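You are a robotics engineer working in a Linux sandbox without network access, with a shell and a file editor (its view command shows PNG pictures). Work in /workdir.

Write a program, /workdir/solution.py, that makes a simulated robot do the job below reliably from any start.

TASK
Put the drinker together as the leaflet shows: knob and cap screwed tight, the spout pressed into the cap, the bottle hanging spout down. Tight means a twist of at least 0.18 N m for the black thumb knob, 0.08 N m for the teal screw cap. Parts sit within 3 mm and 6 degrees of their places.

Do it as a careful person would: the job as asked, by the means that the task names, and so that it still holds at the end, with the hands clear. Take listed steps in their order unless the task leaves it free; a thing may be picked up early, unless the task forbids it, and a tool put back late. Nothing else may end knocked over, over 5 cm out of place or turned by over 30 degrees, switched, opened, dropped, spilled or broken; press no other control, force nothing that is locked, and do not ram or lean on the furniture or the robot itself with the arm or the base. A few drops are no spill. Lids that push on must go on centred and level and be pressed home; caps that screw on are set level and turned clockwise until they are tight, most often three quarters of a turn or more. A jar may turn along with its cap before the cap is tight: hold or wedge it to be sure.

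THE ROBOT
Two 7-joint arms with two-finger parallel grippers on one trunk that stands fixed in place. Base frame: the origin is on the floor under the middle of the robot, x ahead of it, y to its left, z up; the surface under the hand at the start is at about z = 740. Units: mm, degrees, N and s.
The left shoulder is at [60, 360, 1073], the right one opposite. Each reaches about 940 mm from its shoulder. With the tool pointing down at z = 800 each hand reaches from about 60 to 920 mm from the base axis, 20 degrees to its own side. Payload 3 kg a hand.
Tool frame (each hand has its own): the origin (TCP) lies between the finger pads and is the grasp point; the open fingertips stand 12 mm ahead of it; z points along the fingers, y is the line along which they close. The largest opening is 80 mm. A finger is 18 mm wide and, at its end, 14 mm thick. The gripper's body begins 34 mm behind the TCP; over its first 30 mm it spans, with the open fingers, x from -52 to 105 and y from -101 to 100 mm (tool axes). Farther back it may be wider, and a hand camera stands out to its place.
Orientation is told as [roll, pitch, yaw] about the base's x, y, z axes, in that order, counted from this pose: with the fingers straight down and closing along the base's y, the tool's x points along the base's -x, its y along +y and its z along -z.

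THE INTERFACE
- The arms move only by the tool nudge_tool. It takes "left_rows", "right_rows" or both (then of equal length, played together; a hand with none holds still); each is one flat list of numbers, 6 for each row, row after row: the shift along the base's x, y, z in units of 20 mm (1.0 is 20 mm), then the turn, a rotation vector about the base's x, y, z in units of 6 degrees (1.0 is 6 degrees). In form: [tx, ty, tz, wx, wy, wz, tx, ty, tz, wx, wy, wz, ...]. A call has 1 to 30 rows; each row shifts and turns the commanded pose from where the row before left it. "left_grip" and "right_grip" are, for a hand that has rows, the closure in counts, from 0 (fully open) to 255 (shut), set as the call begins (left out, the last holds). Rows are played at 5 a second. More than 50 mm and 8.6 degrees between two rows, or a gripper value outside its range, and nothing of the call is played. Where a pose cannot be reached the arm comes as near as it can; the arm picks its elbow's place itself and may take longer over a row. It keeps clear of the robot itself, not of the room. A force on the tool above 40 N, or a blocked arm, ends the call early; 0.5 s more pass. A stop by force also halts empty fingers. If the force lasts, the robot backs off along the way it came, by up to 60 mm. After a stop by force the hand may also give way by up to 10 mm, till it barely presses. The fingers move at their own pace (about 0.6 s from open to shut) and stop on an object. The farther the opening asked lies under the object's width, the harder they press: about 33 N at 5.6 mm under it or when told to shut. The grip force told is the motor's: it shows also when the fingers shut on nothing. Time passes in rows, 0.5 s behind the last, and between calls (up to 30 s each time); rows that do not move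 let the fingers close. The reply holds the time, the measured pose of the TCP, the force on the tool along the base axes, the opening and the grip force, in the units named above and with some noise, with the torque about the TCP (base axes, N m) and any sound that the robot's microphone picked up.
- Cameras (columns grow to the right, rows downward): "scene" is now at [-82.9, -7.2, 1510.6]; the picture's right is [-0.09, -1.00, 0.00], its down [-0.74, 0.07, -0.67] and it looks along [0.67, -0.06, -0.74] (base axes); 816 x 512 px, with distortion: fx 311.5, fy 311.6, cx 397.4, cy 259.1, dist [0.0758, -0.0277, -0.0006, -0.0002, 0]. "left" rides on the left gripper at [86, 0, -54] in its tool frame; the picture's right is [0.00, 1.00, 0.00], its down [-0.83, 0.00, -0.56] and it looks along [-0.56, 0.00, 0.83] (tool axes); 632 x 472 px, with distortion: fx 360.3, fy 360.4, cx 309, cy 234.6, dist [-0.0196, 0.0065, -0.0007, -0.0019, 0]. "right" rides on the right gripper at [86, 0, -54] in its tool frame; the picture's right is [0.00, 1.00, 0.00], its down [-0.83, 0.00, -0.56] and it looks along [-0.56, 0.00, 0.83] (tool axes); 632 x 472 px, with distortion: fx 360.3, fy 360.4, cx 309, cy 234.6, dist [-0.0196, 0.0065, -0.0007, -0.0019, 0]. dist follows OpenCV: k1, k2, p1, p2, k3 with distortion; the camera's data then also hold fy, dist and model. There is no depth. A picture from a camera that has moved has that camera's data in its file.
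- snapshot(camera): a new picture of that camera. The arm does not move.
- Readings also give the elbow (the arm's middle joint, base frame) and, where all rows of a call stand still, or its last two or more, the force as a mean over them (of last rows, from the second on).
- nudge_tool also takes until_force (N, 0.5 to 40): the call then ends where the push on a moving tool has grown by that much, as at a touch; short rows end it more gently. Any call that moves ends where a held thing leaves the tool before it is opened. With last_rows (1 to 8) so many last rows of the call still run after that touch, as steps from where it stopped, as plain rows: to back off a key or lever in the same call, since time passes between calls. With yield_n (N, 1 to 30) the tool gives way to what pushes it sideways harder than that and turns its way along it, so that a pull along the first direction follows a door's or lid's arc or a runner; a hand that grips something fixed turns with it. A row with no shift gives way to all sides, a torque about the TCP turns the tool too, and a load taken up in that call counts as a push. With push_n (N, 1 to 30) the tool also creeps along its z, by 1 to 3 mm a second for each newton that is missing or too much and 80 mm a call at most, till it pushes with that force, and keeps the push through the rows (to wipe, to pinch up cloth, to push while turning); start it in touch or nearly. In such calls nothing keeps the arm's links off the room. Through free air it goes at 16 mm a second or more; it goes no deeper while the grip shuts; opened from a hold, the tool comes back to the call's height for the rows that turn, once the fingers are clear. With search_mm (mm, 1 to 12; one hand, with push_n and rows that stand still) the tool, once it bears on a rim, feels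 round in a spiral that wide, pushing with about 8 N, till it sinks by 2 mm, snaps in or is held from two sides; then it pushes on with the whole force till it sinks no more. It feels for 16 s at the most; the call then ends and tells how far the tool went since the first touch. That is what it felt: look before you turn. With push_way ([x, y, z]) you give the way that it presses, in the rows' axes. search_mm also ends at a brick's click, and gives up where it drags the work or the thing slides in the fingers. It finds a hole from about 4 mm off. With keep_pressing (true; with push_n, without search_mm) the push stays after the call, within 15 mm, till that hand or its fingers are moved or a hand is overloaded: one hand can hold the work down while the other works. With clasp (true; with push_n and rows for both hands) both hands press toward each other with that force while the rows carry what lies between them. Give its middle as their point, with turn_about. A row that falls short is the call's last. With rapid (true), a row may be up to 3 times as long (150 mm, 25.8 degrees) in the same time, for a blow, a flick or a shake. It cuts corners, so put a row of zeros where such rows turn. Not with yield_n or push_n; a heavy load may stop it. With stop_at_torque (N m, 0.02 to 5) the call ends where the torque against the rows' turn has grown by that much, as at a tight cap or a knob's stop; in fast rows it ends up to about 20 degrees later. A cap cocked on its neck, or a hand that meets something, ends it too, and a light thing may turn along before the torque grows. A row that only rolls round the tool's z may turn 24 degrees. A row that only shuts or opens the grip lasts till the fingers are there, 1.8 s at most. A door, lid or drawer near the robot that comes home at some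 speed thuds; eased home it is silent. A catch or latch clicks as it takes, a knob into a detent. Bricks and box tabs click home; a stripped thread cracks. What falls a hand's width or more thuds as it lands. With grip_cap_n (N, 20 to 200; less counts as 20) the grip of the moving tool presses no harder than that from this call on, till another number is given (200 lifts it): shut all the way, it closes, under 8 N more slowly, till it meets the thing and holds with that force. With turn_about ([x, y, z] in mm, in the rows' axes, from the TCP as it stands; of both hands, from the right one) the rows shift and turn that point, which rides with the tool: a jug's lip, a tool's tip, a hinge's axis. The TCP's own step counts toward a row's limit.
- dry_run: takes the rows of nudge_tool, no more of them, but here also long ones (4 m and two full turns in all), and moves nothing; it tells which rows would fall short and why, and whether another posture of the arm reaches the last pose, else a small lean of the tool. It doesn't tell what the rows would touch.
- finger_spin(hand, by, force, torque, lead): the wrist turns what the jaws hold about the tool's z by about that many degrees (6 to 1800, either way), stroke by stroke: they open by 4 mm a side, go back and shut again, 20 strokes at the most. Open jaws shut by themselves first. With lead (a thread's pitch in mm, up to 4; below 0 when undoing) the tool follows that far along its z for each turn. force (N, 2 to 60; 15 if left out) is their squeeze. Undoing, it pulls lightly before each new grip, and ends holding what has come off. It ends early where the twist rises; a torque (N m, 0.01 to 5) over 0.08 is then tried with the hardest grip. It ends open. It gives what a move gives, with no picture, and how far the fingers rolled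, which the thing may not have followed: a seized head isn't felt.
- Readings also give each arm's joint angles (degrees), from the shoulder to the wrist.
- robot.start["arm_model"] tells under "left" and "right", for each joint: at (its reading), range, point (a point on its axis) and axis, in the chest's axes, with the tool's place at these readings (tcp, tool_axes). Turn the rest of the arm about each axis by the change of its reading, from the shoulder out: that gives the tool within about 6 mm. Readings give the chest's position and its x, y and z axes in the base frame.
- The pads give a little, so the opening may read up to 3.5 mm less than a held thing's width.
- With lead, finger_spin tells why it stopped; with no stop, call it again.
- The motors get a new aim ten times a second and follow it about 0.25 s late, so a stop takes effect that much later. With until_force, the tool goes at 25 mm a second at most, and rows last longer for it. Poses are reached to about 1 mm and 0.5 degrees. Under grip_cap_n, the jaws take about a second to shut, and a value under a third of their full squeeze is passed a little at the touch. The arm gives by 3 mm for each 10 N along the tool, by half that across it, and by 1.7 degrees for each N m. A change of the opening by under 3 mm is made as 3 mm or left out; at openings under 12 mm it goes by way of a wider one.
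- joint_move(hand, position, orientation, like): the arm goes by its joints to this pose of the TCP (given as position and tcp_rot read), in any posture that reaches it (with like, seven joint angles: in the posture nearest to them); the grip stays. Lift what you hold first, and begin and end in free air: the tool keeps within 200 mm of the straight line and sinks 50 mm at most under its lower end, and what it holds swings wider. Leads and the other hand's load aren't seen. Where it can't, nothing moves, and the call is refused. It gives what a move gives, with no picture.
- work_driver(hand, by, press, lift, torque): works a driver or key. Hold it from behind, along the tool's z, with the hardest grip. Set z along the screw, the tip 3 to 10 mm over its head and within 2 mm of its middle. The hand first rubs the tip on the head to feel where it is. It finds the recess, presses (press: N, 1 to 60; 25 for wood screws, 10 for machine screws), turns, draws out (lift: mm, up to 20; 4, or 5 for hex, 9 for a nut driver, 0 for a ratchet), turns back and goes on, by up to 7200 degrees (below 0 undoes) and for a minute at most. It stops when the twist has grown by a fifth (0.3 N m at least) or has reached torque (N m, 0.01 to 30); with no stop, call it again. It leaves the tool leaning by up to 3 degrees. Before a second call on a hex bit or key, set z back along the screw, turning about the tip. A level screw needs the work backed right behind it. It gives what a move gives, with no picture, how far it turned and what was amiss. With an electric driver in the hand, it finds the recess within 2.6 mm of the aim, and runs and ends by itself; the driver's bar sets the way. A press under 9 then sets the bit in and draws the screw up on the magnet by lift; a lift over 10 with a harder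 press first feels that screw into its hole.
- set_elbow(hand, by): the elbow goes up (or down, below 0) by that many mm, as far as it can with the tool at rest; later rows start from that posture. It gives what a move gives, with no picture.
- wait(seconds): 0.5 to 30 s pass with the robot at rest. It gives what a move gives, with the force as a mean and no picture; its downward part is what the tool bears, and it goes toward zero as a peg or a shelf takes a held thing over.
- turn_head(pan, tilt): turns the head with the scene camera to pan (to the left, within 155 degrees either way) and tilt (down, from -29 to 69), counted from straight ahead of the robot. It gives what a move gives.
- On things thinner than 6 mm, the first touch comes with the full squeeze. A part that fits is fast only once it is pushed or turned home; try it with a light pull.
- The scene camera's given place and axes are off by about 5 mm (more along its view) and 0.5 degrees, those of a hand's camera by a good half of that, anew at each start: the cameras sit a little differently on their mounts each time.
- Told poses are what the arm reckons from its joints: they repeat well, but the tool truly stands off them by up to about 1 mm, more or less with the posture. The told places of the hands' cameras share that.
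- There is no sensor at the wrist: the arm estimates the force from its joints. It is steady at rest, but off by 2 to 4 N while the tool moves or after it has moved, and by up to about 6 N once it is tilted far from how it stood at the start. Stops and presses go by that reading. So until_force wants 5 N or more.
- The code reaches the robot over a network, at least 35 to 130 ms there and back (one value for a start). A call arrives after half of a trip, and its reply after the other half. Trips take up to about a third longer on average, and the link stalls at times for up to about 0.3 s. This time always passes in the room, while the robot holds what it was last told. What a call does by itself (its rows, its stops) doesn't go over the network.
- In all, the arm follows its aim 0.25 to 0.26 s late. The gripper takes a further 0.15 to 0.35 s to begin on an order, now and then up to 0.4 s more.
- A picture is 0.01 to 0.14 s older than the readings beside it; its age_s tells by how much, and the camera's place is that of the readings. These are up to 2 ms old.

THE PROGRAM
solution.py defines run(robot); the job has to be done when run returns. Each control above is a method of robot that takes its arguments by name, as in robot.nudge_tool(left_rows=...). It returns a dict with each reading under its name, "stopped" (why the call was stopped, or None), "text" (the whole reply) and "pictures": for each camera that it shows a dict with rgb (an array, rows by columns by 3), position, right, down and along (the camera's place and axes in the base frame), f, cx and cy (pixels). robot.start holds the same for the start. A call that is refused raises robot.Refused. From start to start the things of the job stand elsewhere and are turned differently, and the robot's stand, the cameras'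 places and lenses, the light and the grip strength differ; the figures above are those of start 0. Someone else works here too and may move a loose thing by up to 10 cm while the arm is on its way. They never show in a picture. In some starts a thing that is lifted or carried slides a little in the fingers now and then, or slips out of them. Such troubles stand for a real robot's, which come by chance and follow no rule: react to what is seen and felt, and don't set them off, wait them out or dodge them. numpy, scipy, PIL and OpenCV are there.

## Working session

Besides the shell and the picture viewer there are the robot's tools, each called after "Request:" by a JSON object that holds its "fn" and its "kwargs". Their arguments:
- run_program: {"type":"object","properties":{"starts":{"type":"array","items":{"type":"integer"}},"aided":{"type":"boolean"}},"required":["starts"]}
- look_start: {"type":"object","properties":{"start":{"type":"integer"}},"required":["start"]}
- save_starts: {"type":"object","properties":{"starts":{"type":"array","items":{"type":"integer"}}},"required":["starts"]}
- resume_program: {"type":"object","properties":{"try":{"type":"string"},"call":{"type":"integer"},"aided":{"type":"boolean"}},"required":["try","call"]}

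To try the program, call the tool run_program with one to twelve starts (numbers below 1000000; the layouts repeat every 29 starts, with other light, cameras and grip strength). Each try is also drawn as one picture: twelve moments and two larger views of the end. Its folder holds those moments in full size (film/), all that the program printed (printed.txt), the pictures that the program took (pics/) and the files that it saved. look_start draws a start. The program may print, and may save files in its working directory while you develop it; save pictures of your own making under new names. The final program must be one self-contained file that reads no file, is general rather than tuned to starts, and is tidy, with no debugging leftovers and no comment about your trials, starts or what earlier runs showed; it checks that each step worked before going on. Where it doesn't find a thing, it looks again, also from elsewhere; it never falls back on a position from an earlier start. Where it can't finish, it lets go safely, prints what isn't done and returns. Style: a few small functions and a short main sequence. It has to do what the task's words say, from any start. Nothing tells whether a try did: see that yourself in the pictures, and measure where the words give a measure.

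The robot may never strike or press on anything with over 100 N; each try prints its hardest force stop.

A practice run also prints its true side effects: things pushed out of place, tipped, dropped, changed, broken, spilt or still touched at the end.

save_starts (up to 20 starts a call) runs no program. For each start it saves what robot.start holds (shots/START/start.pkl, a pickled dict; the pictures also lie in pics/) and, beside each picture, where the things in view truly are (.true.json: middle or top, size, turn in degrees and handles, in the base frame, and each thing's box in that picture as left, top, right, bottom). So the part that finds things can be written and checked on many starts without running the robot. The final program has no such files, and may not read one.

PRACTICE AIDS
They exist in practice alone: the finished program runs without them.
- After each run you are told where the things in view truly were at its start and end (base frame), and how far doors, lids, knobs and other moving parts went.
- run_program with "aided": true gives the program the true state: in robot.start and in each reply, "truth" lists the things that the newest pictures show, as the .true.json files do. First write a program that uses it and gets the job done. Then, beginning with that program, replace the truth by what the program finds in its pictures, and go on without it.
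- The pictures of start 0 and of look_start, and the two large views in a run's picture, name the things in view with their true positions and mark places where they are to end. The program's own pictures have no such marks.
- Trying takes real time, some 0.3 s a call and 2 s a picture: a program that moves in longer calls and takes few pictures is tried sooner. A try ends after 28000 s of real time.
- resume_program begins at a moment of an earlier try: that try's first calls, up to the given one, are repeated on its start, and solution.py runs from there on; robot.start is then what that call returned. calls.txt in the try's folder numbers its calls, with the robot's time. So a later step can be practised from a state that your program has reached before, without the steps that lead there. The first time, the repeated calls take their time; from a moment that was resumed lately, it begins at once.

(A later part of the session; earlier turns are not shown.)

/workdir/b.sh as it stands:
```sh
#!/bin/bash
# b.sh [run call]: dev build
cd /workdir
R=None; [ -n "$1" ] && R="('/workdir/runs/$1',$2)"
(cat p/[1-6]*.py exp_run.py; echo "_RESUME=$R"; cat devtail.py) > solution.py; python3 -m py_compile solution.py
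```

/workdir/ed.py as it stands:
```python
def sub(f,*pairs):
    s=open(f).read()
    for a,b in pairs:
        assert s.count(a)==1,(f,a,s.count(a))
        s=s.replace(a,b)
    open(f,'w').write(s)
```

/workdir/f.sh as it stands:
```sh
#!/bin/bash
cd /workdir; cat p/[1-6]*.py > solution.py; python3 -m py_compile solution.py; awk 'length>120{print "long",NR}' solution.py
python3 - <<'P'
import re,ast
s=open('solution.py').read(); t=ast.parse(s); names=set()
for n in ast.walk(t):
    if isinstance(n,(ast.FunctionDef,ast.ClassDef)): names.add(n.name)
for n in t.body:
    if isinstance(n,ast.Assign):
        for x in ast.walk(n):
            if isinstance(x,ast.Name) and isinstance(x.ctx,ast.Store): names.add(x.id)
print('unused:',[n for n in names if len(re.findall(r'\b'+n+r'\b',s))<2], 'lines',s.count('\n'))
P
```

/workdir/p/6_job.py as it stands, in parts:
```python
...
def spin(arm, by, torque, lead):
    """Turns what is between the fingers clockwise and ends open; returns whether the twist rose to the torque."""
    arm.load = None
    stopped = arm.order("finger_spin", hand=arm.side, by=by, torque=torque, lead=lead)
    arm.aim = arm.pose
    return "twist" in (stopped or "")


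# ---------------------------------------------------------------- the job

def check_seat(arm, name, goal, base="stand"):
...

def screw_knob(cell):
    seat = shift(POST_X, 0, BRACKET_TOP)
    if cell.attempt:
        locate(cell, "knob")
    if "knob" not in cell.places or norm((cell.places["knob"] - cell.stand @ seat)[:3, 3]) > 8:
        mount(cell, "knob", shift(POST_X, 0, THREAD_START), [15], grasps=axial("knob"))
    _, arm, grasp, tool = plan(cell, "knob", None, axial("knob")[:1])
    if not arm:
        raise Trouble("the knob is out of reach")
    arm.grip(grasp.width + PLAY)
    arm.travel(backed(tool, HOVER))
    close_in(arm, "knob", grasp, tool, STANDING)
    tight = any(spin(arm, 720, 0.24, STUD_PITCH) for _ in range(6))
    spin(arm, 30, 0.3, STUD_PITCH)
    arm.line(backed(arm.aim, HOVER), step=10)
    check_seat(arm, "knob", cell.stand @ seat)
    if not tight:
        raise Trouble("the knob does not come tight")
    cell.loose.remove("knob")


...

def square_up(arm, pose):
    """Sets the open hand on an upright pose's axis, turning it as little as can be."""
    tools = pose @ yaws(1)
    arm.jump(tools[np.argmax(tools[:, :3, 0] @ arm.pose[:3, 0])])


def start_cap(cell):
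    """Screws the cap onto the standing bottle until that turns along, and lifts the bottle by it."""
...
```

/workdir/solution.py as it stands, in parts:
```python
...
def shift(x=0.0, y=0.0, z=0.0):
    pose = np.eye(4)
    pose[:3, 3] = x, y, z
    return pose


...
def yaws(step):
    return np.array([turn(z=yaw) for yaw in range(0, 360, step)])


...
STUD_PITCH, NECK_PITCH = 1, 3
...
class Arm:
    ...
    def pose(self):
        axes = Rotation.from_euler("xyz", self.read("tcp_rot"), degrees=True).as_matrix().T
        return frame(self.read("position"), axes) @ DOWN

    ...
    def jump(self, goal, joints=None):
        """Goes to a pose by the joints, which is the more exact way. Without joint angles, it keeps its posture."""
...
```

```bash
cd /workdir && cp final_v2.py solution.py; grep -h -B3 -A5 -m1 "finge.*'lead': 1" runs/029_start14[0-3]/trace.txt | cut -c1-150
```

```text
   #224 365s joint r [611.2 -40.4 901.6] [-0.2 -0.1 44.8] F [0.4 1.8 1.3] M [-0.09, -0.1, -0.03] op 35.6  
   #225 367s nudge r [611.7 -40.4 879.2] [-0.2 -0.2 44.8] F [-0.1  1.2 -0.1] M [-0.13, 0.04, -0.11] op 35.6 {'until_force': 8} 
   #226 368s nudge r [611.8 -40.5 879.2] [-0.1 -0.2 44.8] F [0.1 1.  0. ] M [-0.13, 0.08, -0.11] op 25.1 {'right_grip': 255} 
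   #227 419s finge r [611.1 -41.  877.9] [-0.5 -0.4 44.6] F [1.  0.  0.4] M [-0.11, 0.15, -0.02] op 39.4 {'by': 720, 'torque': 0.24, 'lead': 1} finger
   #228 472s finge r [611.4 -40.9 875.9] [-0.9 -0.8 43.7] F [ 0.9  1.2 -1.8] M [-0.07, 0.12, -0.08] op 39.7 {'by': 720, 'torque': 0.24, 'lead': 1} fin
   #229 524s finge r [611.6 -40.6 874.4] [-0.9 -1.  43.5] F [ 0.6  1.  -1.2] M [0.13, 0.09, 0.13] op 39.7 {'by': 720, 'torque': 0.24, 'lead': 1} finge
   #230 539s finge r [611.5 -40.4 874.7] [-0.7 -0.3 74.2] F [ 1.3  0.9 -0.8] M [-0.1, 0.1, -0.04] op 40.0 {'by': 720, 'torque': 0.24, 'lead': 1} finge
   #231 552s finge r [611.  -40.4 874.5] [ 0.  -0.2 64.5] F [0.9 1.7 0.2] M [-0.05, 0.01, -0.06] op 38.8 {'by': 30, 'torque': 0.3, 'lead': 1} fingers 
   #232 554s nudge r [610.6 -40.9 904.8] [ 0.  -0.2 64.5] F [-1.   1.4 -2. ] M [-0.17, 0.0, -0.07] op 38.8  
--
   #238 376s joint l [511.6  10.1 901.5] [  0.    0.1 -29.7] F [-1.3 -0.9  0.1] M [0.07, -0.06, -0.04] op 35.9  
   #239 378s nudge l [511.9  10.  879.5] [  0.    0.1 -29.7] F [0.7 0.4 1.1] M [0.02, -0.08, 0.01] op 35.9 {'until_force': 8} 
   #240 379s nudge l [512.   10.1 879.7] [  0.    0.1 -29.7] F [0.4 0.2 1. ] M [0.02, -0.13, 0.0] op 25.0 {'left_grip': 255} 
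   #241 420s finge l [511.6   9.7 878.1] [ -0.3  -0.6 149.6] F [ 1.7 -1.2  0.7] M [0.08, 0.18, -0.16] op 39.3 {'by': 720, 'torque': 0.24, 'lead': 1} f
   #242 472s finge l [511.6   9.8 877. ] [ -0.5   0.6 149.6] F [-0.6 -1.8 -0.3] M [0.11, -0.05, 0.02] op 39.8 {'by': 720, 'torque': 0.24, 'lead': 1} f
   #243 523s finge l [510.7  10.4 874.7] [ -0.2   0.7 149.2] F [ 0.7 -0.6 -1.6] M [-0.01, -0.07, -0.05] op 39.0 {'by': 720, 'torque': 0.24, 'lead': 1}
   #244 536s finge l [510.6  10.  874.7] [ -0.3   0.4 126.4] F [ 1.  -0.6  0.7] M [0.07, 0.1, -0.12] op 39.0 {'by': 720, 'torque': 0.24, 'lead': 1} fi
   #245 549s finge l [510.6  10.3 874.6] [  0.    0.4 120.8] F [-0.5  0.3 -0.4] M [-0.09, -0.03, -0.08] op 39.0 {'by': 30, 'torque': 0.3, 'lead': 1} f
   #246 550s nudge l [510.5   9.8 904.1] [  0.    0.4 120.8] F [ 1.2 -0.6  1.6] M [0.09, 0.13, -0.06] op 39.0  
--
   #201 326s joint r [611.8 -40.1 901.5] [-0.1  0.2 44.8] F [ 0.1 -0.2  0.3] M [0.09, 0.05, 0.2] op 35.5  
   #202 328s nudge r [612.  -39.6 879.8] [-0.2  0.1 44.8] F [0.8 1.3 0. ] M [-0.15, 0.16, 0.13] op 35.5 {'until_force': 8} 
   #203 329s nudge r [611.9 -39.5 879.9] [-0.2  0.1 44.8] F [0.6 1.6 0. ] M [-0.11, 0.18, 0.13] op 25.2 {'right_grip': 255} 
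   #204 381s finge r [611.4 -40.  877.7] [-0.2  0.1 44.7] F [ 0.2 -1.2 -1.9] M [0.16, 0.06, 0.02] op 39.4 {'by': 720, 'torque': 0.24, 'lead': 1} finge
   #205 433s finge r [611.6 -40.  875.6] [-0.7  0.4 44.3] F [ 1.   0.1 -1.7] M [0.04, 0.17, 0.06] op 39.4 {'by': 720, 'torque': 0.24, 'lead': 1} finge
   #206 486s finge r [611.6 -40.3 873.4] [-0.9  0.1 43.5] F [ 1.   0.2 -1.5] M [-0.04, 0.15, 0.14] op 39.4 {'by': 720, 'torque': 0.24, 'lead': 1} fing
   #207 501s finge r [611.4 -40.  873.6] [-0.4  0.4 70.5] F [0.3 0.3 0.1] M [0.07, 0.04, 0.01] op 40.0 {'by': 720, 'torque': 0.24, 'lead': 1} fingers 
   #208 514s finge r [611.3 -39.5 873.5] [ 0.   0.5 65. ] F [ 1.1  0.  -0.9] M [0.09, 0.16, -0.06] op 38.9 {'by': 30, 'torque': 0.3, 'lead': 1} finger
   #209 515s nudge r [611.  -39.4 903.9] [ 0.   0.5 64.9] F [ 1.1 -0.1 -1.6] M [0.12, 0.24, -0.06] op 38.9  
--
   #204 336s joint l [611.1  60.6 901.7] [  0.   -0.2 -15. ] F [-0.4 -0.9 -0.3] M [0.13, -0.12, -0.09] op 36.1  
   #205 337s nudge l [611.4  60.5 879.6] [  0.   -0.2 -15. ] F [-1.1  0.   2.1] M [0.16, -0.15, 0.1] op 36.1 {'until_force': 8} 
   #206 338s nudge l [611.5  60.6 879.6] [  0.   -0.2 -14.5] F [-1.3  0.3  1.8] M [0.09, -0.2, 0.07] op 25.1 {'left_grip': 255} 
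   #207 380s finge l [611.4  60.2 877.3] [  0.5   0.1 164.8] F [-2.3 -1.6  0.4] M [0.14, -0.24, -0.05] op 39.4 {'by': 720, 'torque': 0.24, 'lead': 1} 
   #208 430s finge l [611.4  60.1 875.2] [  0.2  -0.8 164.4] F [-2.2 -0.7 -0.5] M [0.09, -0.29, 0.16] op 40.1 {'by': 720, 'torque': 0.24, 'lead': 1} f
   #209 481s finge l [610.3  60.3 873.3] [  0.   -1.  163.4] F [-1.5  1.1 -0.9] M [-0.04, -0.32, -0.03] op 38.9 {'by': 720, 'torque': 0.24, 'lead': 1}
   #210 494s finge l [610.3  60.4 873.2] [  0.   -1.3 139.8] F [-2.3 -1.8 -0.6] M [0.31, -0.18, -0.05] op 38.9 {'by': 720, 'torque': 0.24, 'lead': 1} 
   #211 506s finge l [610.3  60.1 873.2] [  0.   -1.3 131. ] F [-0.7 -1.5 -0.2] M [0.17, -0.14, 0.07] op 38.9 {'by': 30, 'torque': 0.3, 'lead': 1} fin
   #212 508s nudge l [610.1  60.2 902.7] [  0.   -1.3 131. ] F [-0.8  1.1 -1.8] M [-0.04, -0.13, 0.08] op 38.9  
```

```bash
cd /workdir && python3 - <<'P'
from ed import sub
sq='''def square_up(arm, pose):
    """Sets the open hand on an upright pose's axis, turning it as little as can be."""
    tools = pose @ yaws(1)
    arm.jump(tools[np.argmax(tools[:, :3, 0] @ arm.pose[:3, 0])])


'''
sub('p/6_job.py',
(sq,''),
('''# ---------------------------------------------------------------- the job
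''', sq+'''# ---------------------------------------------------------------- the job
'''),
('''def screw_knob(cell):
''','''def wind(arm, pose, by, torque):
    """Spins the knob and sets the hand back to a pose, so that the fingertips do not creep down onto the bracket."""
    tight = spin(arm, by, torque, STUD_PITCH)
    square_up(arm, pose)
    return tight


def screw_knob(cell):
'''),
('''    tight = any(spin(arm, 720, 0.24, STUD_PITCH) for _ in range(6))
    spin(arm, 30, 0.3, STUD_PITCH)
''','''    tool = shift(z=(cell.stand @ seat @ grasp.pose - arm.aim)[2, 3] + 2.5) @ arm.aim
    tight = any(wind(arm, tool, 720, 0.24) for _ in range(6))
    wind(arm, tool, 30, 0.3)
'''))
P
./f.sh && diff solution.py final_v2.py; cat exp_run.py | head -20; ./b.sh
```

```text
unused: ['run'] lines 1565
1339,1344d1338
< def square_up(arm, pose):
<     """Sets the open hand on an upright pose's axis, turning it as little as can be."""
<     tools = pose @ yaws(1)
<     arm.jump(tools[np.argmax(tools[:, :3, 0] @ arm.pose[:3, 0])])
< 
< 
1378,1384d1371
< def wind(arm, pose, by, torque):
<     """Spins the knob and sets the hand back to a pose, so that the fingertips do not creep down onto the bracket."""
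<     tight = spin(arm, by, torque, STUD_PITCH)
<     square_up(arm, pose)
<     return tight
< 
< 
1397,1399c1384,1385
<     tool = shift(z=(cell.stand @ seat @ grasp.pose - arm.aim)[2, 3] + 2.5) @ arm.aim
<     tight = any(wind(arm, tool, 720, 0.24) for _ in range(6))
<     wind(arm, tool, 30, 0.3)
---
>     tight = any(spin(arm, 720, 0.24, STUD_PITCH) for _ in range(6))
>     spin(arm, 30, 0.3, STUD_PITCH)
1435a1422,1427
> 
> 
> def square_up(arm, pose):
>     """Sets the open hand on an upright pose's axis, turning it as little as can be."""
>     tools = pose @ yaws(1)
>     arm.jump(tools[np.argmax(tools[:, :3, 0] @ arm.pose[:3, 0])])
```

Request:
{"fn": "run_program", "kwargs": {"starts": [353,401,406,411,416,421,426,431], "aided": true}}

```text
start 353: the program ran to its end; ended at 978 s after 420 calls; force stops 0; side effects: none; picture: runs/035_start353/film.png
truly, at the start (base frame, mm): steel drip dish middle [793.0, -63.0, 764.0], turned -93.0 degrees; square wooden sleeve middle [619.0, 160.0, 785.0], turned -8.0 degrees; ring bracket middle [741.0, 226.0, 766.0], turned -15.0 degrees; drinker bottle middle [666.0, -107.0, 807.0], turned 140.0 degrees; black thumb knob middle [576.0, -29.0, 765.0], turned -98.0 degrees; teal screw cap middle [703.0, 137.0, 769.0], turned -33.0 degrees; steel spout middle [565.0, -105.0, 765.0], turned 19.0 degrees; drinker stand middle [673.0, 10.0, 814.0], turned -90.0 degrees; drinker kit board middle [673.0, 10.0, 759.0], turned -90.0 degrees
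truly, at the end (base frame, mm): steel drip dish middle [657.0, 10.0, 778.0], turned -2.0 degrees; square wooden sleeve middle [711.0, 10.0, 799.0], turned 90.0 degrees; ring bracket middle [679.0, 10.0, 843.0], turned -91.0 degrees; drinker bottle middle [658.0, 10.0, 889.0], turned -164.0 degrees; black thumb knob middle [711.0, 10.0, 867.0], turned -164.0 degrees; steel spout middle [658.0, 10.0, 815.0], turned 149.0 degrees
Trouble: the dish is no longer where it was
The drinker is put together.
real 1174s cpu 134s

start 401: the program ran to its end; ended at 907 s after 377 calls; force stops 0; side effects: none; picture: runs/035_start401/film.png
truly, at the start (base frame, mm): steel drip dish middle [463.0, -63.0, 764.0], turned 46.0 degrees; square wooden sleeve middle [466.0, 20.0, 785.0], turned 20.0 degrees; ring bracket middle [586.0, 82.0, 771.0], turned 158.0 degrees; drinker bottle middle [455.0, -197.0, 807.0], turned -68.0 degrees; black thumb knob middle [455.0, 180.0, 765.0], turned -74.0 degrees; teal screw cap middle [461.0, 111.0, 769.0], turned -80.0 degrees; steel spout middle [603.0, -379.0, 765.0], turned -95.0 degrees; drinker stand middle [573.0, -40.0, 814.0], turned -90.0 degrees; drinker kit board middle [573.0, -40.0, 759.0], turned -90.0 degrees
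truly, at the end (base frame, mm): steel drip dish middle [557.0, -41.0, 778.0], turned 136.0 degrees; square wooden sleeve middle [611.0, -40.0, 799.0], turned 0.0 degrees; ring bracket middle [578.0, -40.0, 843.0], turned -89.0 degrees; drinker bottle middle [558.0, -41.0, 889.0], turned -17.0 degrees; black thumb knob middle [611.0, -39.0, 867.0], turned -127.0 degrees; steel spout middle [558.0, -41.0, 815.0], turned 76.0 degrees
The drinker is put together.
real 1102s cpu 119s

start 406: the program ran to its end; ended at 997 s after 449 calls; force stops 0; side effects: none; picture: runs/035_start406/film.png
truly, at the start (base frame, mm): steel drip dish middle [686.0, 183.0, 764.0], turned -135.0 degrees; square wooden sleeve middle [541.0, 263.0, 785.0], turned 131.0 degrees; ring bracket middle [526.0, 191.0, 773.0], turned 78.0 degrees; drinker bottle middle [448.0, -219.0, 807.0], turned 101.0 degrees; black thumb knob middle [688.0, -54.0, 765.0], turned 35.0 degrees; teal screw cap middle [631.0, -295.0, 769.0], turned 88.0 degrees; steel spout middle [590.0, -360.0, 765.0], turned -142.0 degrees; drinker stand middle [573.0, -40.0, 814.0], turned -90.0 degrees; drinker kit board middle [573.0, -40.0, 759.0], turned -90.0 degrees; drinker leaflet middle [875.0, -81.0, 873.0], turned -96.0 degrees
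truly, at the end (base frame, mm): steel drip dish middle [556.0, -40.0, 778.0], turned 48.0 degrees; square wooden sleeve middle [611.0, -40.0, 799.0], turned 89.0 degrees; ring bracket middle [578.0, -40.0, 843.0], turned -91.0 degrees; drinker bottle middle [557.0, -40.0, 889.0], turned -170.0 degrees; black thumb knob middle [611.0, -40.0, 867.0], turned 11.0 degrees; steel spout middle [557.0, -40.0, 815.0], turned 102.0 degrees
Trouble: the dish is no longer where it was
The drinker is put together.
real 1237s cpu 133s

start 411: the program ran to its end; ended at 910 s after 397 calls; force stops 0; side effects: none; picture: runs/035_start411/film.png
truly, at the start (base frame, mm): steel drip dish middle [793.0, -63.0, 764.0], turned -93.0 degrees; square wooden sleeve middle [619.0, 160.0, 785.0], turned -8.0 degrees; ring bracket middle [741.0, 226.0, 766.0], turned -15.0 degrees; drinker bottle middle [666.0, -107.0, 807.0], turned 140.0 degrees; black thumb knob middle [576.0, -29.0, 765.0], turned -98.0 degrees; teal screw cap middle [703.0, 137.0, 769.0], turned -33.0 degrees; steel spout middle [565.0, -105.0, 765.0], turned 19.0 degrees; drinker stand middle [673.0, 10.0, 814.0], turned -90.0 degrees; drinker kit board middle [673.0, 10.0, 759.0], turned -90.0 degrees
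truly, at the end (base frame, mm): steel drip dish middle [657.0, 11.0, 778.0], turned 57.0 degrees; square wooden sleeve middle [711.0, 10.0, 799.0], turned 90.0 degrees; ring bracket middle [678.0, 10.0, 843.0], turned -90.0 degrees; drinker bottle middle [658.0, 10.0, 889.0], turned 161.0 degrees; black thumb knob middle [711.0, 10.0, 867.0], turned -168.0 degrees; steel spout middle [658.0, 10.0, 815.0], turned 152.0 degrees
The drinker is put together.
real 1103s cpu 118s

start 416: the program ran to its end; ended at 976 s after 435 calls; force stops 0; side effects: none; picture: runs/035_start416/film.png
truly, at the start (base frame, mm): steel drip dish middle [497.0, 190.0, 764.0], turned 45.0 degrees; square wooden sleeve middle [735.0, 271.0, 752.0], turned 88.0 degrees; ring bracket middle [383.0, 187.0, 766.0], turned 176.0 degrees; drinker bottle middle [540.0, -165.0, 807.0], turned -61.0 degrees; black thumb knob middle [656.0, 87.0, 765.0], turned -88.0 degrees; teal screw cap middle [623.0, -264.0, 769.0], turned -27.0 degrees; steel spout middle [662.0, 36.0, 765.0], turned 170.0 degrees; drinker stand middle [523.0, 10.0, 814.0], turned -90.0 degrees; drinker kit board middle [523.0, 10.0, 759.0], turned -90.0 degrees; drinker leaflet middle [834.0, -4.0, 873.0], turned -93.0 degrees
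truly, at the end (base frame, mm): steel drip dish middle [507.0, 9.0, 778.0], turned -75.0 degrees; ring bracket middle [528.0, 10.0, 843.0], turned -90.0 degrees; drinker bottle middle [508.0, 11.0, 889.0], turned 171.0 degrees; teal screw cap middle [508.0, 11.0, 840.0], turned 121.0 degrees; steel spout middle [508.0, 11.0, 815.0], turned -115.0 degrees
Trouble: the other hand cannot take the sleeve
The drinker is put together.
real 1169s cpu 141s

start 421: the program ran to its end; ended at 1076 s after 468 calls; force stops 0; side effects: none; picture: runs/035_start421/film.png
truly, at the start (base frame, mm): steel drip dish middle [502.0, -82.0, 764.0], turned -36.0 degrees; square wooden sleeve middle [757.0, -50.0, 785.0], turned -125.0 degrees; ring bracket middle [596.0, 189.0, 766.0], turned 57.0 degrees; drinker bottle middle [571.0, -255.0, 807.0], turned 53.0 degrees; black thumb knob middle [719.0, 15.0, 765.0], turned -61.0 degrees; teal screw cap middle [572.0, -192.0, 769.0], turned -117.0 degrees; steel spout middle [739.0, 100.0, 765.0], turned -162.0 degrees; drinker stand middle [623.0, 60.0, 814.0], turned -90.0 degrees; drinker kit board middle [623.0, 60.0, 759.0], turned -90.0 degrees; drinker leaflet middle [940.0, 28.0, 873.0], turned -83.0 degrees
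truly, at the end (base frame, mm): steel drip dish middle [607.0, 60.0, 778.0], turned 38.0 degrees; square wooden sleeve middle [661.0, 60.0, 799.0], turned 179.0 degrees; ring bracket middle [628.0, 60.0, 843.0], turned -91.0 degrees; drinker bottle middle [608.0, 61.0, 889.0], turned 71.0 degrees; black thumb knob middle [661.0, 60.0, 867.0], turned 52.0 degrees; teal screw cap middle [608.0, 61.0, 840.0], turned -91.0 degrees; steel spout middle [608.0, 61.0, 815.0], turned 101.0 degrees
Trouble: the knob is no longer where it was
Trouble: the spout slipped out of the fingers
The drinker is put together.
real 1278s cpu 137s

start 426: the program ran to its end; ended at 1022 s after 431 calls; force stops 0; side effects: none; picture: runs/035_start426/film.png
truly, at the start (base frame, mm): steel drip dish middle [516.0, 236.0, 764.0], turned 99.0 degrees; square wooden sleeve middle [501.0, 93.0, 785.0], turned 42.0 degrees; ring bracket middle [657.0, 386.0, 769.0], turned -68.0 degrees; drinker bottle middle [681.0, -204.0, 807.0], turned 65.0 degrees; black thumb knob middle [541.0, 402.0, 765.0], turned -128.0 degrees; teal screw cap middle [578.0, -205.0, 769.0], turned -139.0 degrees; steel spout middle [568.0, 9.0, 765.0], turned -59.0 degrees; drinker stand middle [623.0, 110.0, 814.0], turned -90.0 degrees; drinker kit board middle [623.0, 110.0, 759.0], turned -90.0 degrees
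truly, at the end (base frame, mm): steel drip dish middle [607.0, 110.0, 778.0], turned -7.0 degrees; square wooden sleeve middle [661.0, 109.0, 799.0], turned -1.0 degrees; ring bracket middle [628.0, 110.0, 843.0], turned -91.0 degrees; drinker bottle middle [608.0, 110.0, 889.0], turned 59.0 degrees; black thumb knob middle [661.0, 109.0, 867.0], turned 161.0 degrees; teal screw cap middle [608.0, 110.0, 840.0], turned -112.0 degrees; steel spout middle [608.0, 110.0, 815.0], turned -78.0 degrees
The drinker is put together.
real 1156s cpu 122s

start 431: the program ran to its end; ended at 1086 s after 494 calls; force stops 0; side effects: none; picture: runs/035_start431/film.png
truly, at the start (base frame, mm): steel drip dish middle [588.0, 74.0, 764.0], turned -156.0 degrees; square wooden sleeve middle [464.0, 219.0, 785.0], turned -131.0 degrees; ring bracket middle [319.0, 173.0, 760.0], turned -59.0 degrees; drinker bottle middle [325.0, -13.0, 807.0], turned 147.0 degrees; black thumb knob middle [418.0, 295.0, 765.0], turned 83.0 degrees; teal screw cap middle [355.0, -146.0, 769.0], turned -134.0 degrees; steel spout middle [504.0, -112.0, 765.0], turned 67.0 degrees; drinker stand middle [473.0, 10.0, 814.0], turned -90.0 degrees; drinker kit board middle [473.0, 10.0, 759.0], turned -90.0 degrees; drinker leaflet middle [763.0, 99.0, 873.0], turned -91.0 degrees
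truly, at the end (base frame, mm): steel drip dish middle [456.0, 11.0, 778.0], turned 84.0 degrees; ring bracket middle [478.0, 10.0, 843.0], turned -91.0 degrees; drinker bottle middle [458.0, 10.0, 889.0], turned 144.0 degrees; black thumb knob middle [511.0, 10.0, 867.0], turned 13.0 degrees; steel spout middle [458.0, 10.0, 815.0], turned 139.0 degrees
The drinker is put together.
real 1327s cpu 163s
```

```bash
cd /workdir && ./f.sh; for d in runs/035_*; do echo $d; grep -h -A1 "finge.*'lead': 1" $d/trace.txt | sed -E 's/ M \[[^]]*\]//; s/ +/ /g; s/\{[^}]*\}//; s/stopped: the twist.*/TWIST/' | cut -c1-150 | grep -v '^--'; done
```

```text
unused: ['run'] lines 1565
runs/035_start353
 #228 463s finge l [711.6 10.5 875.5] [ 0. -0.2 164.5] F [-0.7 -0.6 1.1] op 39.2  fingers rolled: 720.0 | strokes: 5
 #229 464s joint l [710.6 10. 876.7] [ 0. -0.1 164.5] F [-0.5 -0.5 0.6] op 39.2 
 #230 516s finge l [711.3 10.8 872.3] [ 0.3 0.2 164.3] F [-0.2 0.1 0.2] op 40.0  fingers rolled: 720.0 | strokes: 5
 #231 517s joint l [711.4 10.5 876.8] [ -0.2 0.1 164.3] F [ 0.3 0.6 -0.2] op 40.0 
 #232 568s finge l [711.3 10.7 872.8] [ 0.1 -0.5 164.1] F [-0.6 -0.1 0.7] op 38.9  fingers rolled: 720.0 | strokes: 5
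 #233 569s joint l [711.6 10.6 876.3] [ 0. 0. 164.1] F [-1.4 -0.2 1.3] op 38.9 
 #234 582s finge l [711.8 10.4 876.1] [ -0.1 0. 153.7] F [-0.8 -0.1 0. ] op 38.9  fingers rolled: 1.0 | strokes: 2 | TWIST
 #235 583s joint l [710.3 10.6 876. ] [ -0.1 0. 153.2] F [-0.6 0.5 -0.2] op 38.9 
 #236 590s finge l [711. 10.8 876.2] [ -0.1 0.2 123.5] F [-0.1 0.2 0.3] op 38.9  fingers rolled: 30.0 | strokes: 1
 #237 590s joint l [711. 10.8 876.2] [ -0.1 0.2 123.5] F [0. 0.3 0.1] op 38.9 
runs/035_start401
 #211 442s finge r [612.3 -40.2 878.7] [-0.1 -0.3 44.1] F [ 0.6 0.2 -0.4] op 39.6  fingers rolled: 720.0 | strokes: 6
 #212 443s joint r [612.4 -40.3 877. ] [-0.1 -0.3 44.1] F [ 0.3 0.4 -0.7] op 39.6 
 #213 494s finge r [611.7 -40.8 874.7] [ 0.2 -0.2 43. ] F [ 0.7 0.5 -1.5] op 39.6  fingers rolled: 720.0 | strokes: 6
 #214 495s joint r [611.9 -40.2 877.2] [ 0.2 -0.1 43. ] F [ 1.1 -0.6 -1.5] op 39.6 
 #215 547s finge r [612.2 -40.2 875.3] [ 0.4 -0.4 42.6] F [ 0.5 0.8 -0.8] op 39.6  fingers rolled: 720.0 | strokes: 6
 #216 548s joint r [612. -40.2 877.1] [ 0.1 0. 42.6] F [ 0.4 0.5 -1.5] op 39.6 
 #217 562s finge r [612. -40. 876.8] [ 0.2 -0.1 14.1] F [ 1.3 -0.1 -0.9] op 39.8  fingers rolled: 11.0 | strokes: 2 | TWIST
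 #218 562s joint r [612. -40. 876.8] [ 0.2 -0.1 13.6] F [ 1. -0.1 -0.7] op 39.8 
 #219 575s finge r [612.4 -39.8 876.9] [ 0.1 -0.2 8.1] F [ 1. -0.2 -0.4] op 38.8  fingers rolled: 1.0 | strokes: 2 | TWIST
 #220 575s joint r [612.4 -41.2 876.8] [ 0.1 -0.2 7.5] F [1.1 0.6 0.2] op 38.8 
runs/035_start406
 #225 445s finge r [611.6 -40.3 877.5] [-0.3 0.1 44.3] F [ 0.6 0.6 -0.4] op 39.8  fingers rolled: 720.0 | strokes: 6
 #226 446s joint r [611.1 -39.7 877. ] [ 0. -0.2 43.8] F [ 0. -0.2 0.4] op 39.8 
 #227 497s finge r [611.3 -40.6 875.5] [-0.1 -0.2 43.5] F [ 0.4 -0.5 -0.8] op 38.9  fingers rolled: 720.0 | strokes: 6
 #228 498s joint r [611.4 -39.6 876.6] [-0.1 -0.2 44. ] F [ 0.7 0.7 -0.6] op 38.9 
 #229 550s finge r [611.5 -40.1 874.5] [ 0.2 -0.2 43.3] F [ 1.2 -0.6 0.1] op 38.9  fingers rolled: 720.0 | strokes: 6
 #230 551s joint r [611.4 -40. 876.6] [-0.1 0.1 42.9] F [ 1.8 0.1 -0.3] op 38.9 
 #231 563s finge r [611.6 -40. 876.9] [-0.1 0.1 30.7] F [ 2.2 -0.8 0.1] op 38.9  fingers rolled: 2.0 | strokes: 2 | TWIST
 #232 564s joint r [611.6 -40. 876.8] [-0.1 0.1 30.7] F [ 2.3 -0.8 0.1] op 38.9 
 #233 576s finge r [611.4 -40. 876.9] [ 0. 0.1 25.5] F [ 2.4 -0.3 0. ] op 38.9  fingers rolled: 1.0 | strokes: 2 | TWIST
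 #234 577s joint r [611.5 -40. 876.9] [ 0. 0.1 26. ] F [ 2.1 -0.7 -0.5] op 38.9 
runs/035_start411
 #205 411s finge l [711.5 10.6 876.6] [ 0.5 -0.2 165.5] F [ 0.7 0.2 -0.5] op 39.4  fingers rolled: 720.0 | strokes: 5
 #206 412s joint l [711.5 11.4 875.6] [ -0.2 0.2 165.5] F [ 1.3 -0.8 -0.4] op 39.4 
 #207 462s finge l [711.3 10.7 873.6] [ 0.3 0.5 165.2] F [ 0.3 -1.1 -0.8] op 39.2  fingers rolled: 720.0 | strokes: 5
 #208 463s joint l [711.5 11.5 876.2] [ -0.1 0.3 165.2] F [ 0.4 -0.8 -2.2] op 39.2 
 #209 512s finge l [711.2 10.7 873.5] [ 0.6 0. 165.5] F [ 0.3 -0.4 -1.4] op 38.9  fingers rolled: 720.0 | strokes: 5
 #210 513s joint l [711.2 11.6 876.3] [ -0.1 0.3 165.5] F [ 1.5 0.7 -1.5] op 38.9 
 #211 534s finge l [710.2 10.4 876.2] [ 0. 0.3 -31.7] F [ 0. -0.8 0.5] op 38.9  fingers rolled: 12.0 | strokes: 2 | TWIST
 #212 535s joint l [711.7 11.6 876.2] [ 0. 0.3 -31.7] F [ 1. -0.2 0.9] op 38.9 
 #213 547s finge l [711.4 10.2 875.8] [ 0. 0.2 -32.5] F [ 1.5 -1.2 0.5] op 38.9  fingers rolled: 1.0 | strokes: 2 | TWIST
 #214 548s joint l [711.3 11.3 875.9] [ 0. 0.1 -32.5] F [ 1.1 -1. -0.6] op 38.9 
runs/035_start416
 #241 481s finge l [561. 8.9 878.9] [ -0.7 -0.1 135. ] F [ 0. 0.5 -0.2] op 39.5  fingers rolled: 720.0 | strokes: 5
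 #242 482s joint l [560.7 9.8 876.6] [ 0. 0. 135.] F [-0.3 -1.4 0.2] op 39.5 
 #243 531s finge l [560.8 8.8 875.1] [ -0.1 0.2 134.9] F [-0.6 0.5 -0.3] op 39.5  fingers rolled: 720.0 | strokes: 5
 #244 532s joint l [560.8 10. 876.5] [ -0.1 0.2 135. ] F [ 0. 0.1 -0.5] op 39.5 
 #245 580s finge l [560.6 8.9 875.4] [ 0. 0.5 135.2] F [0.4 0. 0.3] op 39.4  fingers rolled: 720.0 | strokes: 5
 #246 581s joint l [561. 9.3 876.5] [ 0. -0.3 135.2] F [ 0.1 0. -1.1] op 39.4 
 #247 602s finge l [560.6 9.1 876.3] [ 0. 0. -75.8] F [ 0.5 0.3 -0.1] op 39.8  fingers rolled: 11.0 | strokes: 2 | TWIST
 #248 603s joint l [560.6 9.1 876.3] [ 0. 0. -75.8] F [ 0.4 0.4 -0.2] op 39.8 
 #249 615s finge l [560. 9. 876.4] [ -0.1 0. -83.4] F [0.2 0.4 0. ] op 38.7  fingers rolled: 2.0 | strokes: 2 | TWIST
 #250 616s joint l [560.8 9.8 876.3] [ -0.1 0. -82.9] F [ 0. 0.1 -1.4] op 38.7 
runs/035_start421
 #247 524s finge l [661.3 59.6 876.8] [ -0.2 0.3 -90.9] F [ 0.1 0.6 -0.5] op 38.9  fingers rolled: 720.0 | strokes: 6
 #248 525s joint l [661.1 59. 876.8] [ -0.2 0.3 -91.4] F [ 0. -0.9 0.5] op 38.9 
 #249 577s finge l [661.2 58.9 874.4] [ 0. 0.5 -91.4] F [-0.4 -0.8 0.3] op 38.9  fingers rolled: 720.0 | strokes: 6
 #250 578s joint l [661.1 59.1 876.8] [ 0. 0. -91.4] F [ 0.4 -1.5 -0.7] op 38.9 
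 #251 630s finge l [661.1 59.9 874.2] [ 0. 0.3 -91.7] F [-0.2 -0.9 -0.2] op 38.9  fingers rolled: 720.0 | strokes: 6
 #252 631s joint l [661.1 58.8 876.6] [ 0. 0.3 -91.2] F [ 0.9 0.9 -0.1] op 38.9 
 #253 644s finge l [660.9 58.8 876.6] [ -0.1 0.3 -110.8] F [ 0.5 -0.7 -0.8] op 38.9  fingers rolled: 12.0 | strokes: 2 | TWIST
 #254 645s joint l [660.9 58.8 876.6] [ -0.1 0.3 -110.3] F [ 0.7 -0.7 -1.1] op 38.9 
 #255 652s finge l [660. 59.1 876.7] [ -0.1 0.1 -140.4] F [ 0. -1.1 -0.1] op 38.9  fingers rolled: 30.0 | strokes: 1
 #256 653s joint l [660.8 59.2 876.7] [ -0.1 0.1 -140.4] F [ 0.3 -1.1 0.5] op 38.9 
runs/035_start426
 #205 432s finge l [661.6 110.6 877.4] [ 0.3 -0.1 165.1] F [-0.8 -1.6 0.8] op 39.2  fingers rolled: 720.0 | strokes: 5
 #206 433s joint l [661.6 110.6 877.4] [ 0.3 -0.1 165.1] F [-0.8 -1.5 0.7] op 39.2 
 #207 483s finge l [661.9 110.3 874.6] [ -0.2 -0.1 164.7] F [-0.6 0.3 0.6] op 40.0  fingers rolled: 720.0 | strokes: 5
 #208 484s joint l [661.8 110.7 877.5] [ 0.1 0.1 164.2] F [-1.6 0.2 0.1] op 40.0 
 #209 535s finge l [660.9 110.9 875. ] [ 0.4 0. 164. ] F [ 0.2 -0.1 -1.9] op 38.8  fingers rolled: 720.0 | strokes: 5
 #210 536s joint l [661.4 110.6 877.3] [ -0.1 -0.2 164.4] F [-0.7 -0.5 -3.7] op 38.8 
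 #211 549s finge l [661.5 110.7 877.4] [ -0.1 -0.2 153.7] F [-0.9 -0.7 -1. ] op 38.8  fingers rolled: 2.0 | strokes: 2 | TWIST
 #212 550s joint l [661.4 110.6 877.5] [ -0.1 -0.2 153.2] F [-1.1 -0.6 -0.9] op 38.8 
 #213 562s finge l [661.8 109.9 877.1] [ 0. -0.3 145.1] F [-2.2 -0.1 0.7] op 38.8  fingers rolled: 1.0 | strokes: 2 | TWIST
 #214 563s joint l [661.7 110.9 877.3] [ 0. -0.3 145.1] F [-2. 0. -0.1] op 38.8 
runs/035_start431
 #241 474s finge l [510.3 9.9 877.2] [ -0.5 0.1 149.5] F [-1.4 -1.1 -1. ] op 40.2  fingers rolled: 720.0 | strokes: 5
 #242 475s joint l [511.4 10.4 876.4] [ -0.2 -0.2 149.5] F [-1.3 -1.5 -0.7] op 40.2 
 #243 525s finge l [510. 10.9 873.4] [ -0.4 0.3 148.7] F [-1.5 -1.6 -1.2] op 39.9  fingers rolled: 720.0 | strokes: 5
 #244 526s joint l [511.2 10.3 876.5] [ -0.1 0. 148.2] F [-2. -1.1 -0.9] op 39.9 
 #245 576s finge l [510.9 10.1 874.2] [ 0. -0.2 147.5] F [-0.8 -0.6 -0.5] op 38.9  fingers rolled: 720.0 | strokes: 5
 #246 576s joint l [510.9 10.2 876.2] [ 0. -0.2 147.5] F [-0.5 -0.7 -1. ] op 38.9 
 #247 589s finge l [510.7 9.8 876.2] [ 0. -0.2 123.8] F [-1.3 -0.8 0. ] op 38.8  fingers rolled: 12.0 | strokes: 2 | TWIST
 #248 590s joint l [510.7 9.8 876.1] [ 0. -0.2 124.3] F [-1.7 -0.9 0.1] op 38.8 
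 #249 601s finge l [510.4 9.7 876.2] [ 0. -0.2 117.2] F [-1.4 -0.9 -0.6] op 38.8  fingers rolled: 2.0 | strokes: 2 | TWIST
 #250 602s joint l [511.3 10. 876.2] [ 0. -0.2 117.2] F [-1.6 -1.2 -0.8] op 38.8 
```

```bash
cd /workdir && ./f.sh && cp solution.py final_v3.py && grep -c "development only" solution.py; tail -8 solution.py
```

```text
unused: ['run'] lines 1565
0

def run(robot):
    cell, todo = Cell(robot), list(STEPS)
    while todo and persist(cell, STEPS[todo[0]]):
        todo.pop(0)
    if not persist(cell, retire):
        todo.append("clear the hands")
    print("Not done: " + ", ".join(todo) if todo else "The drinker is put together.")
```

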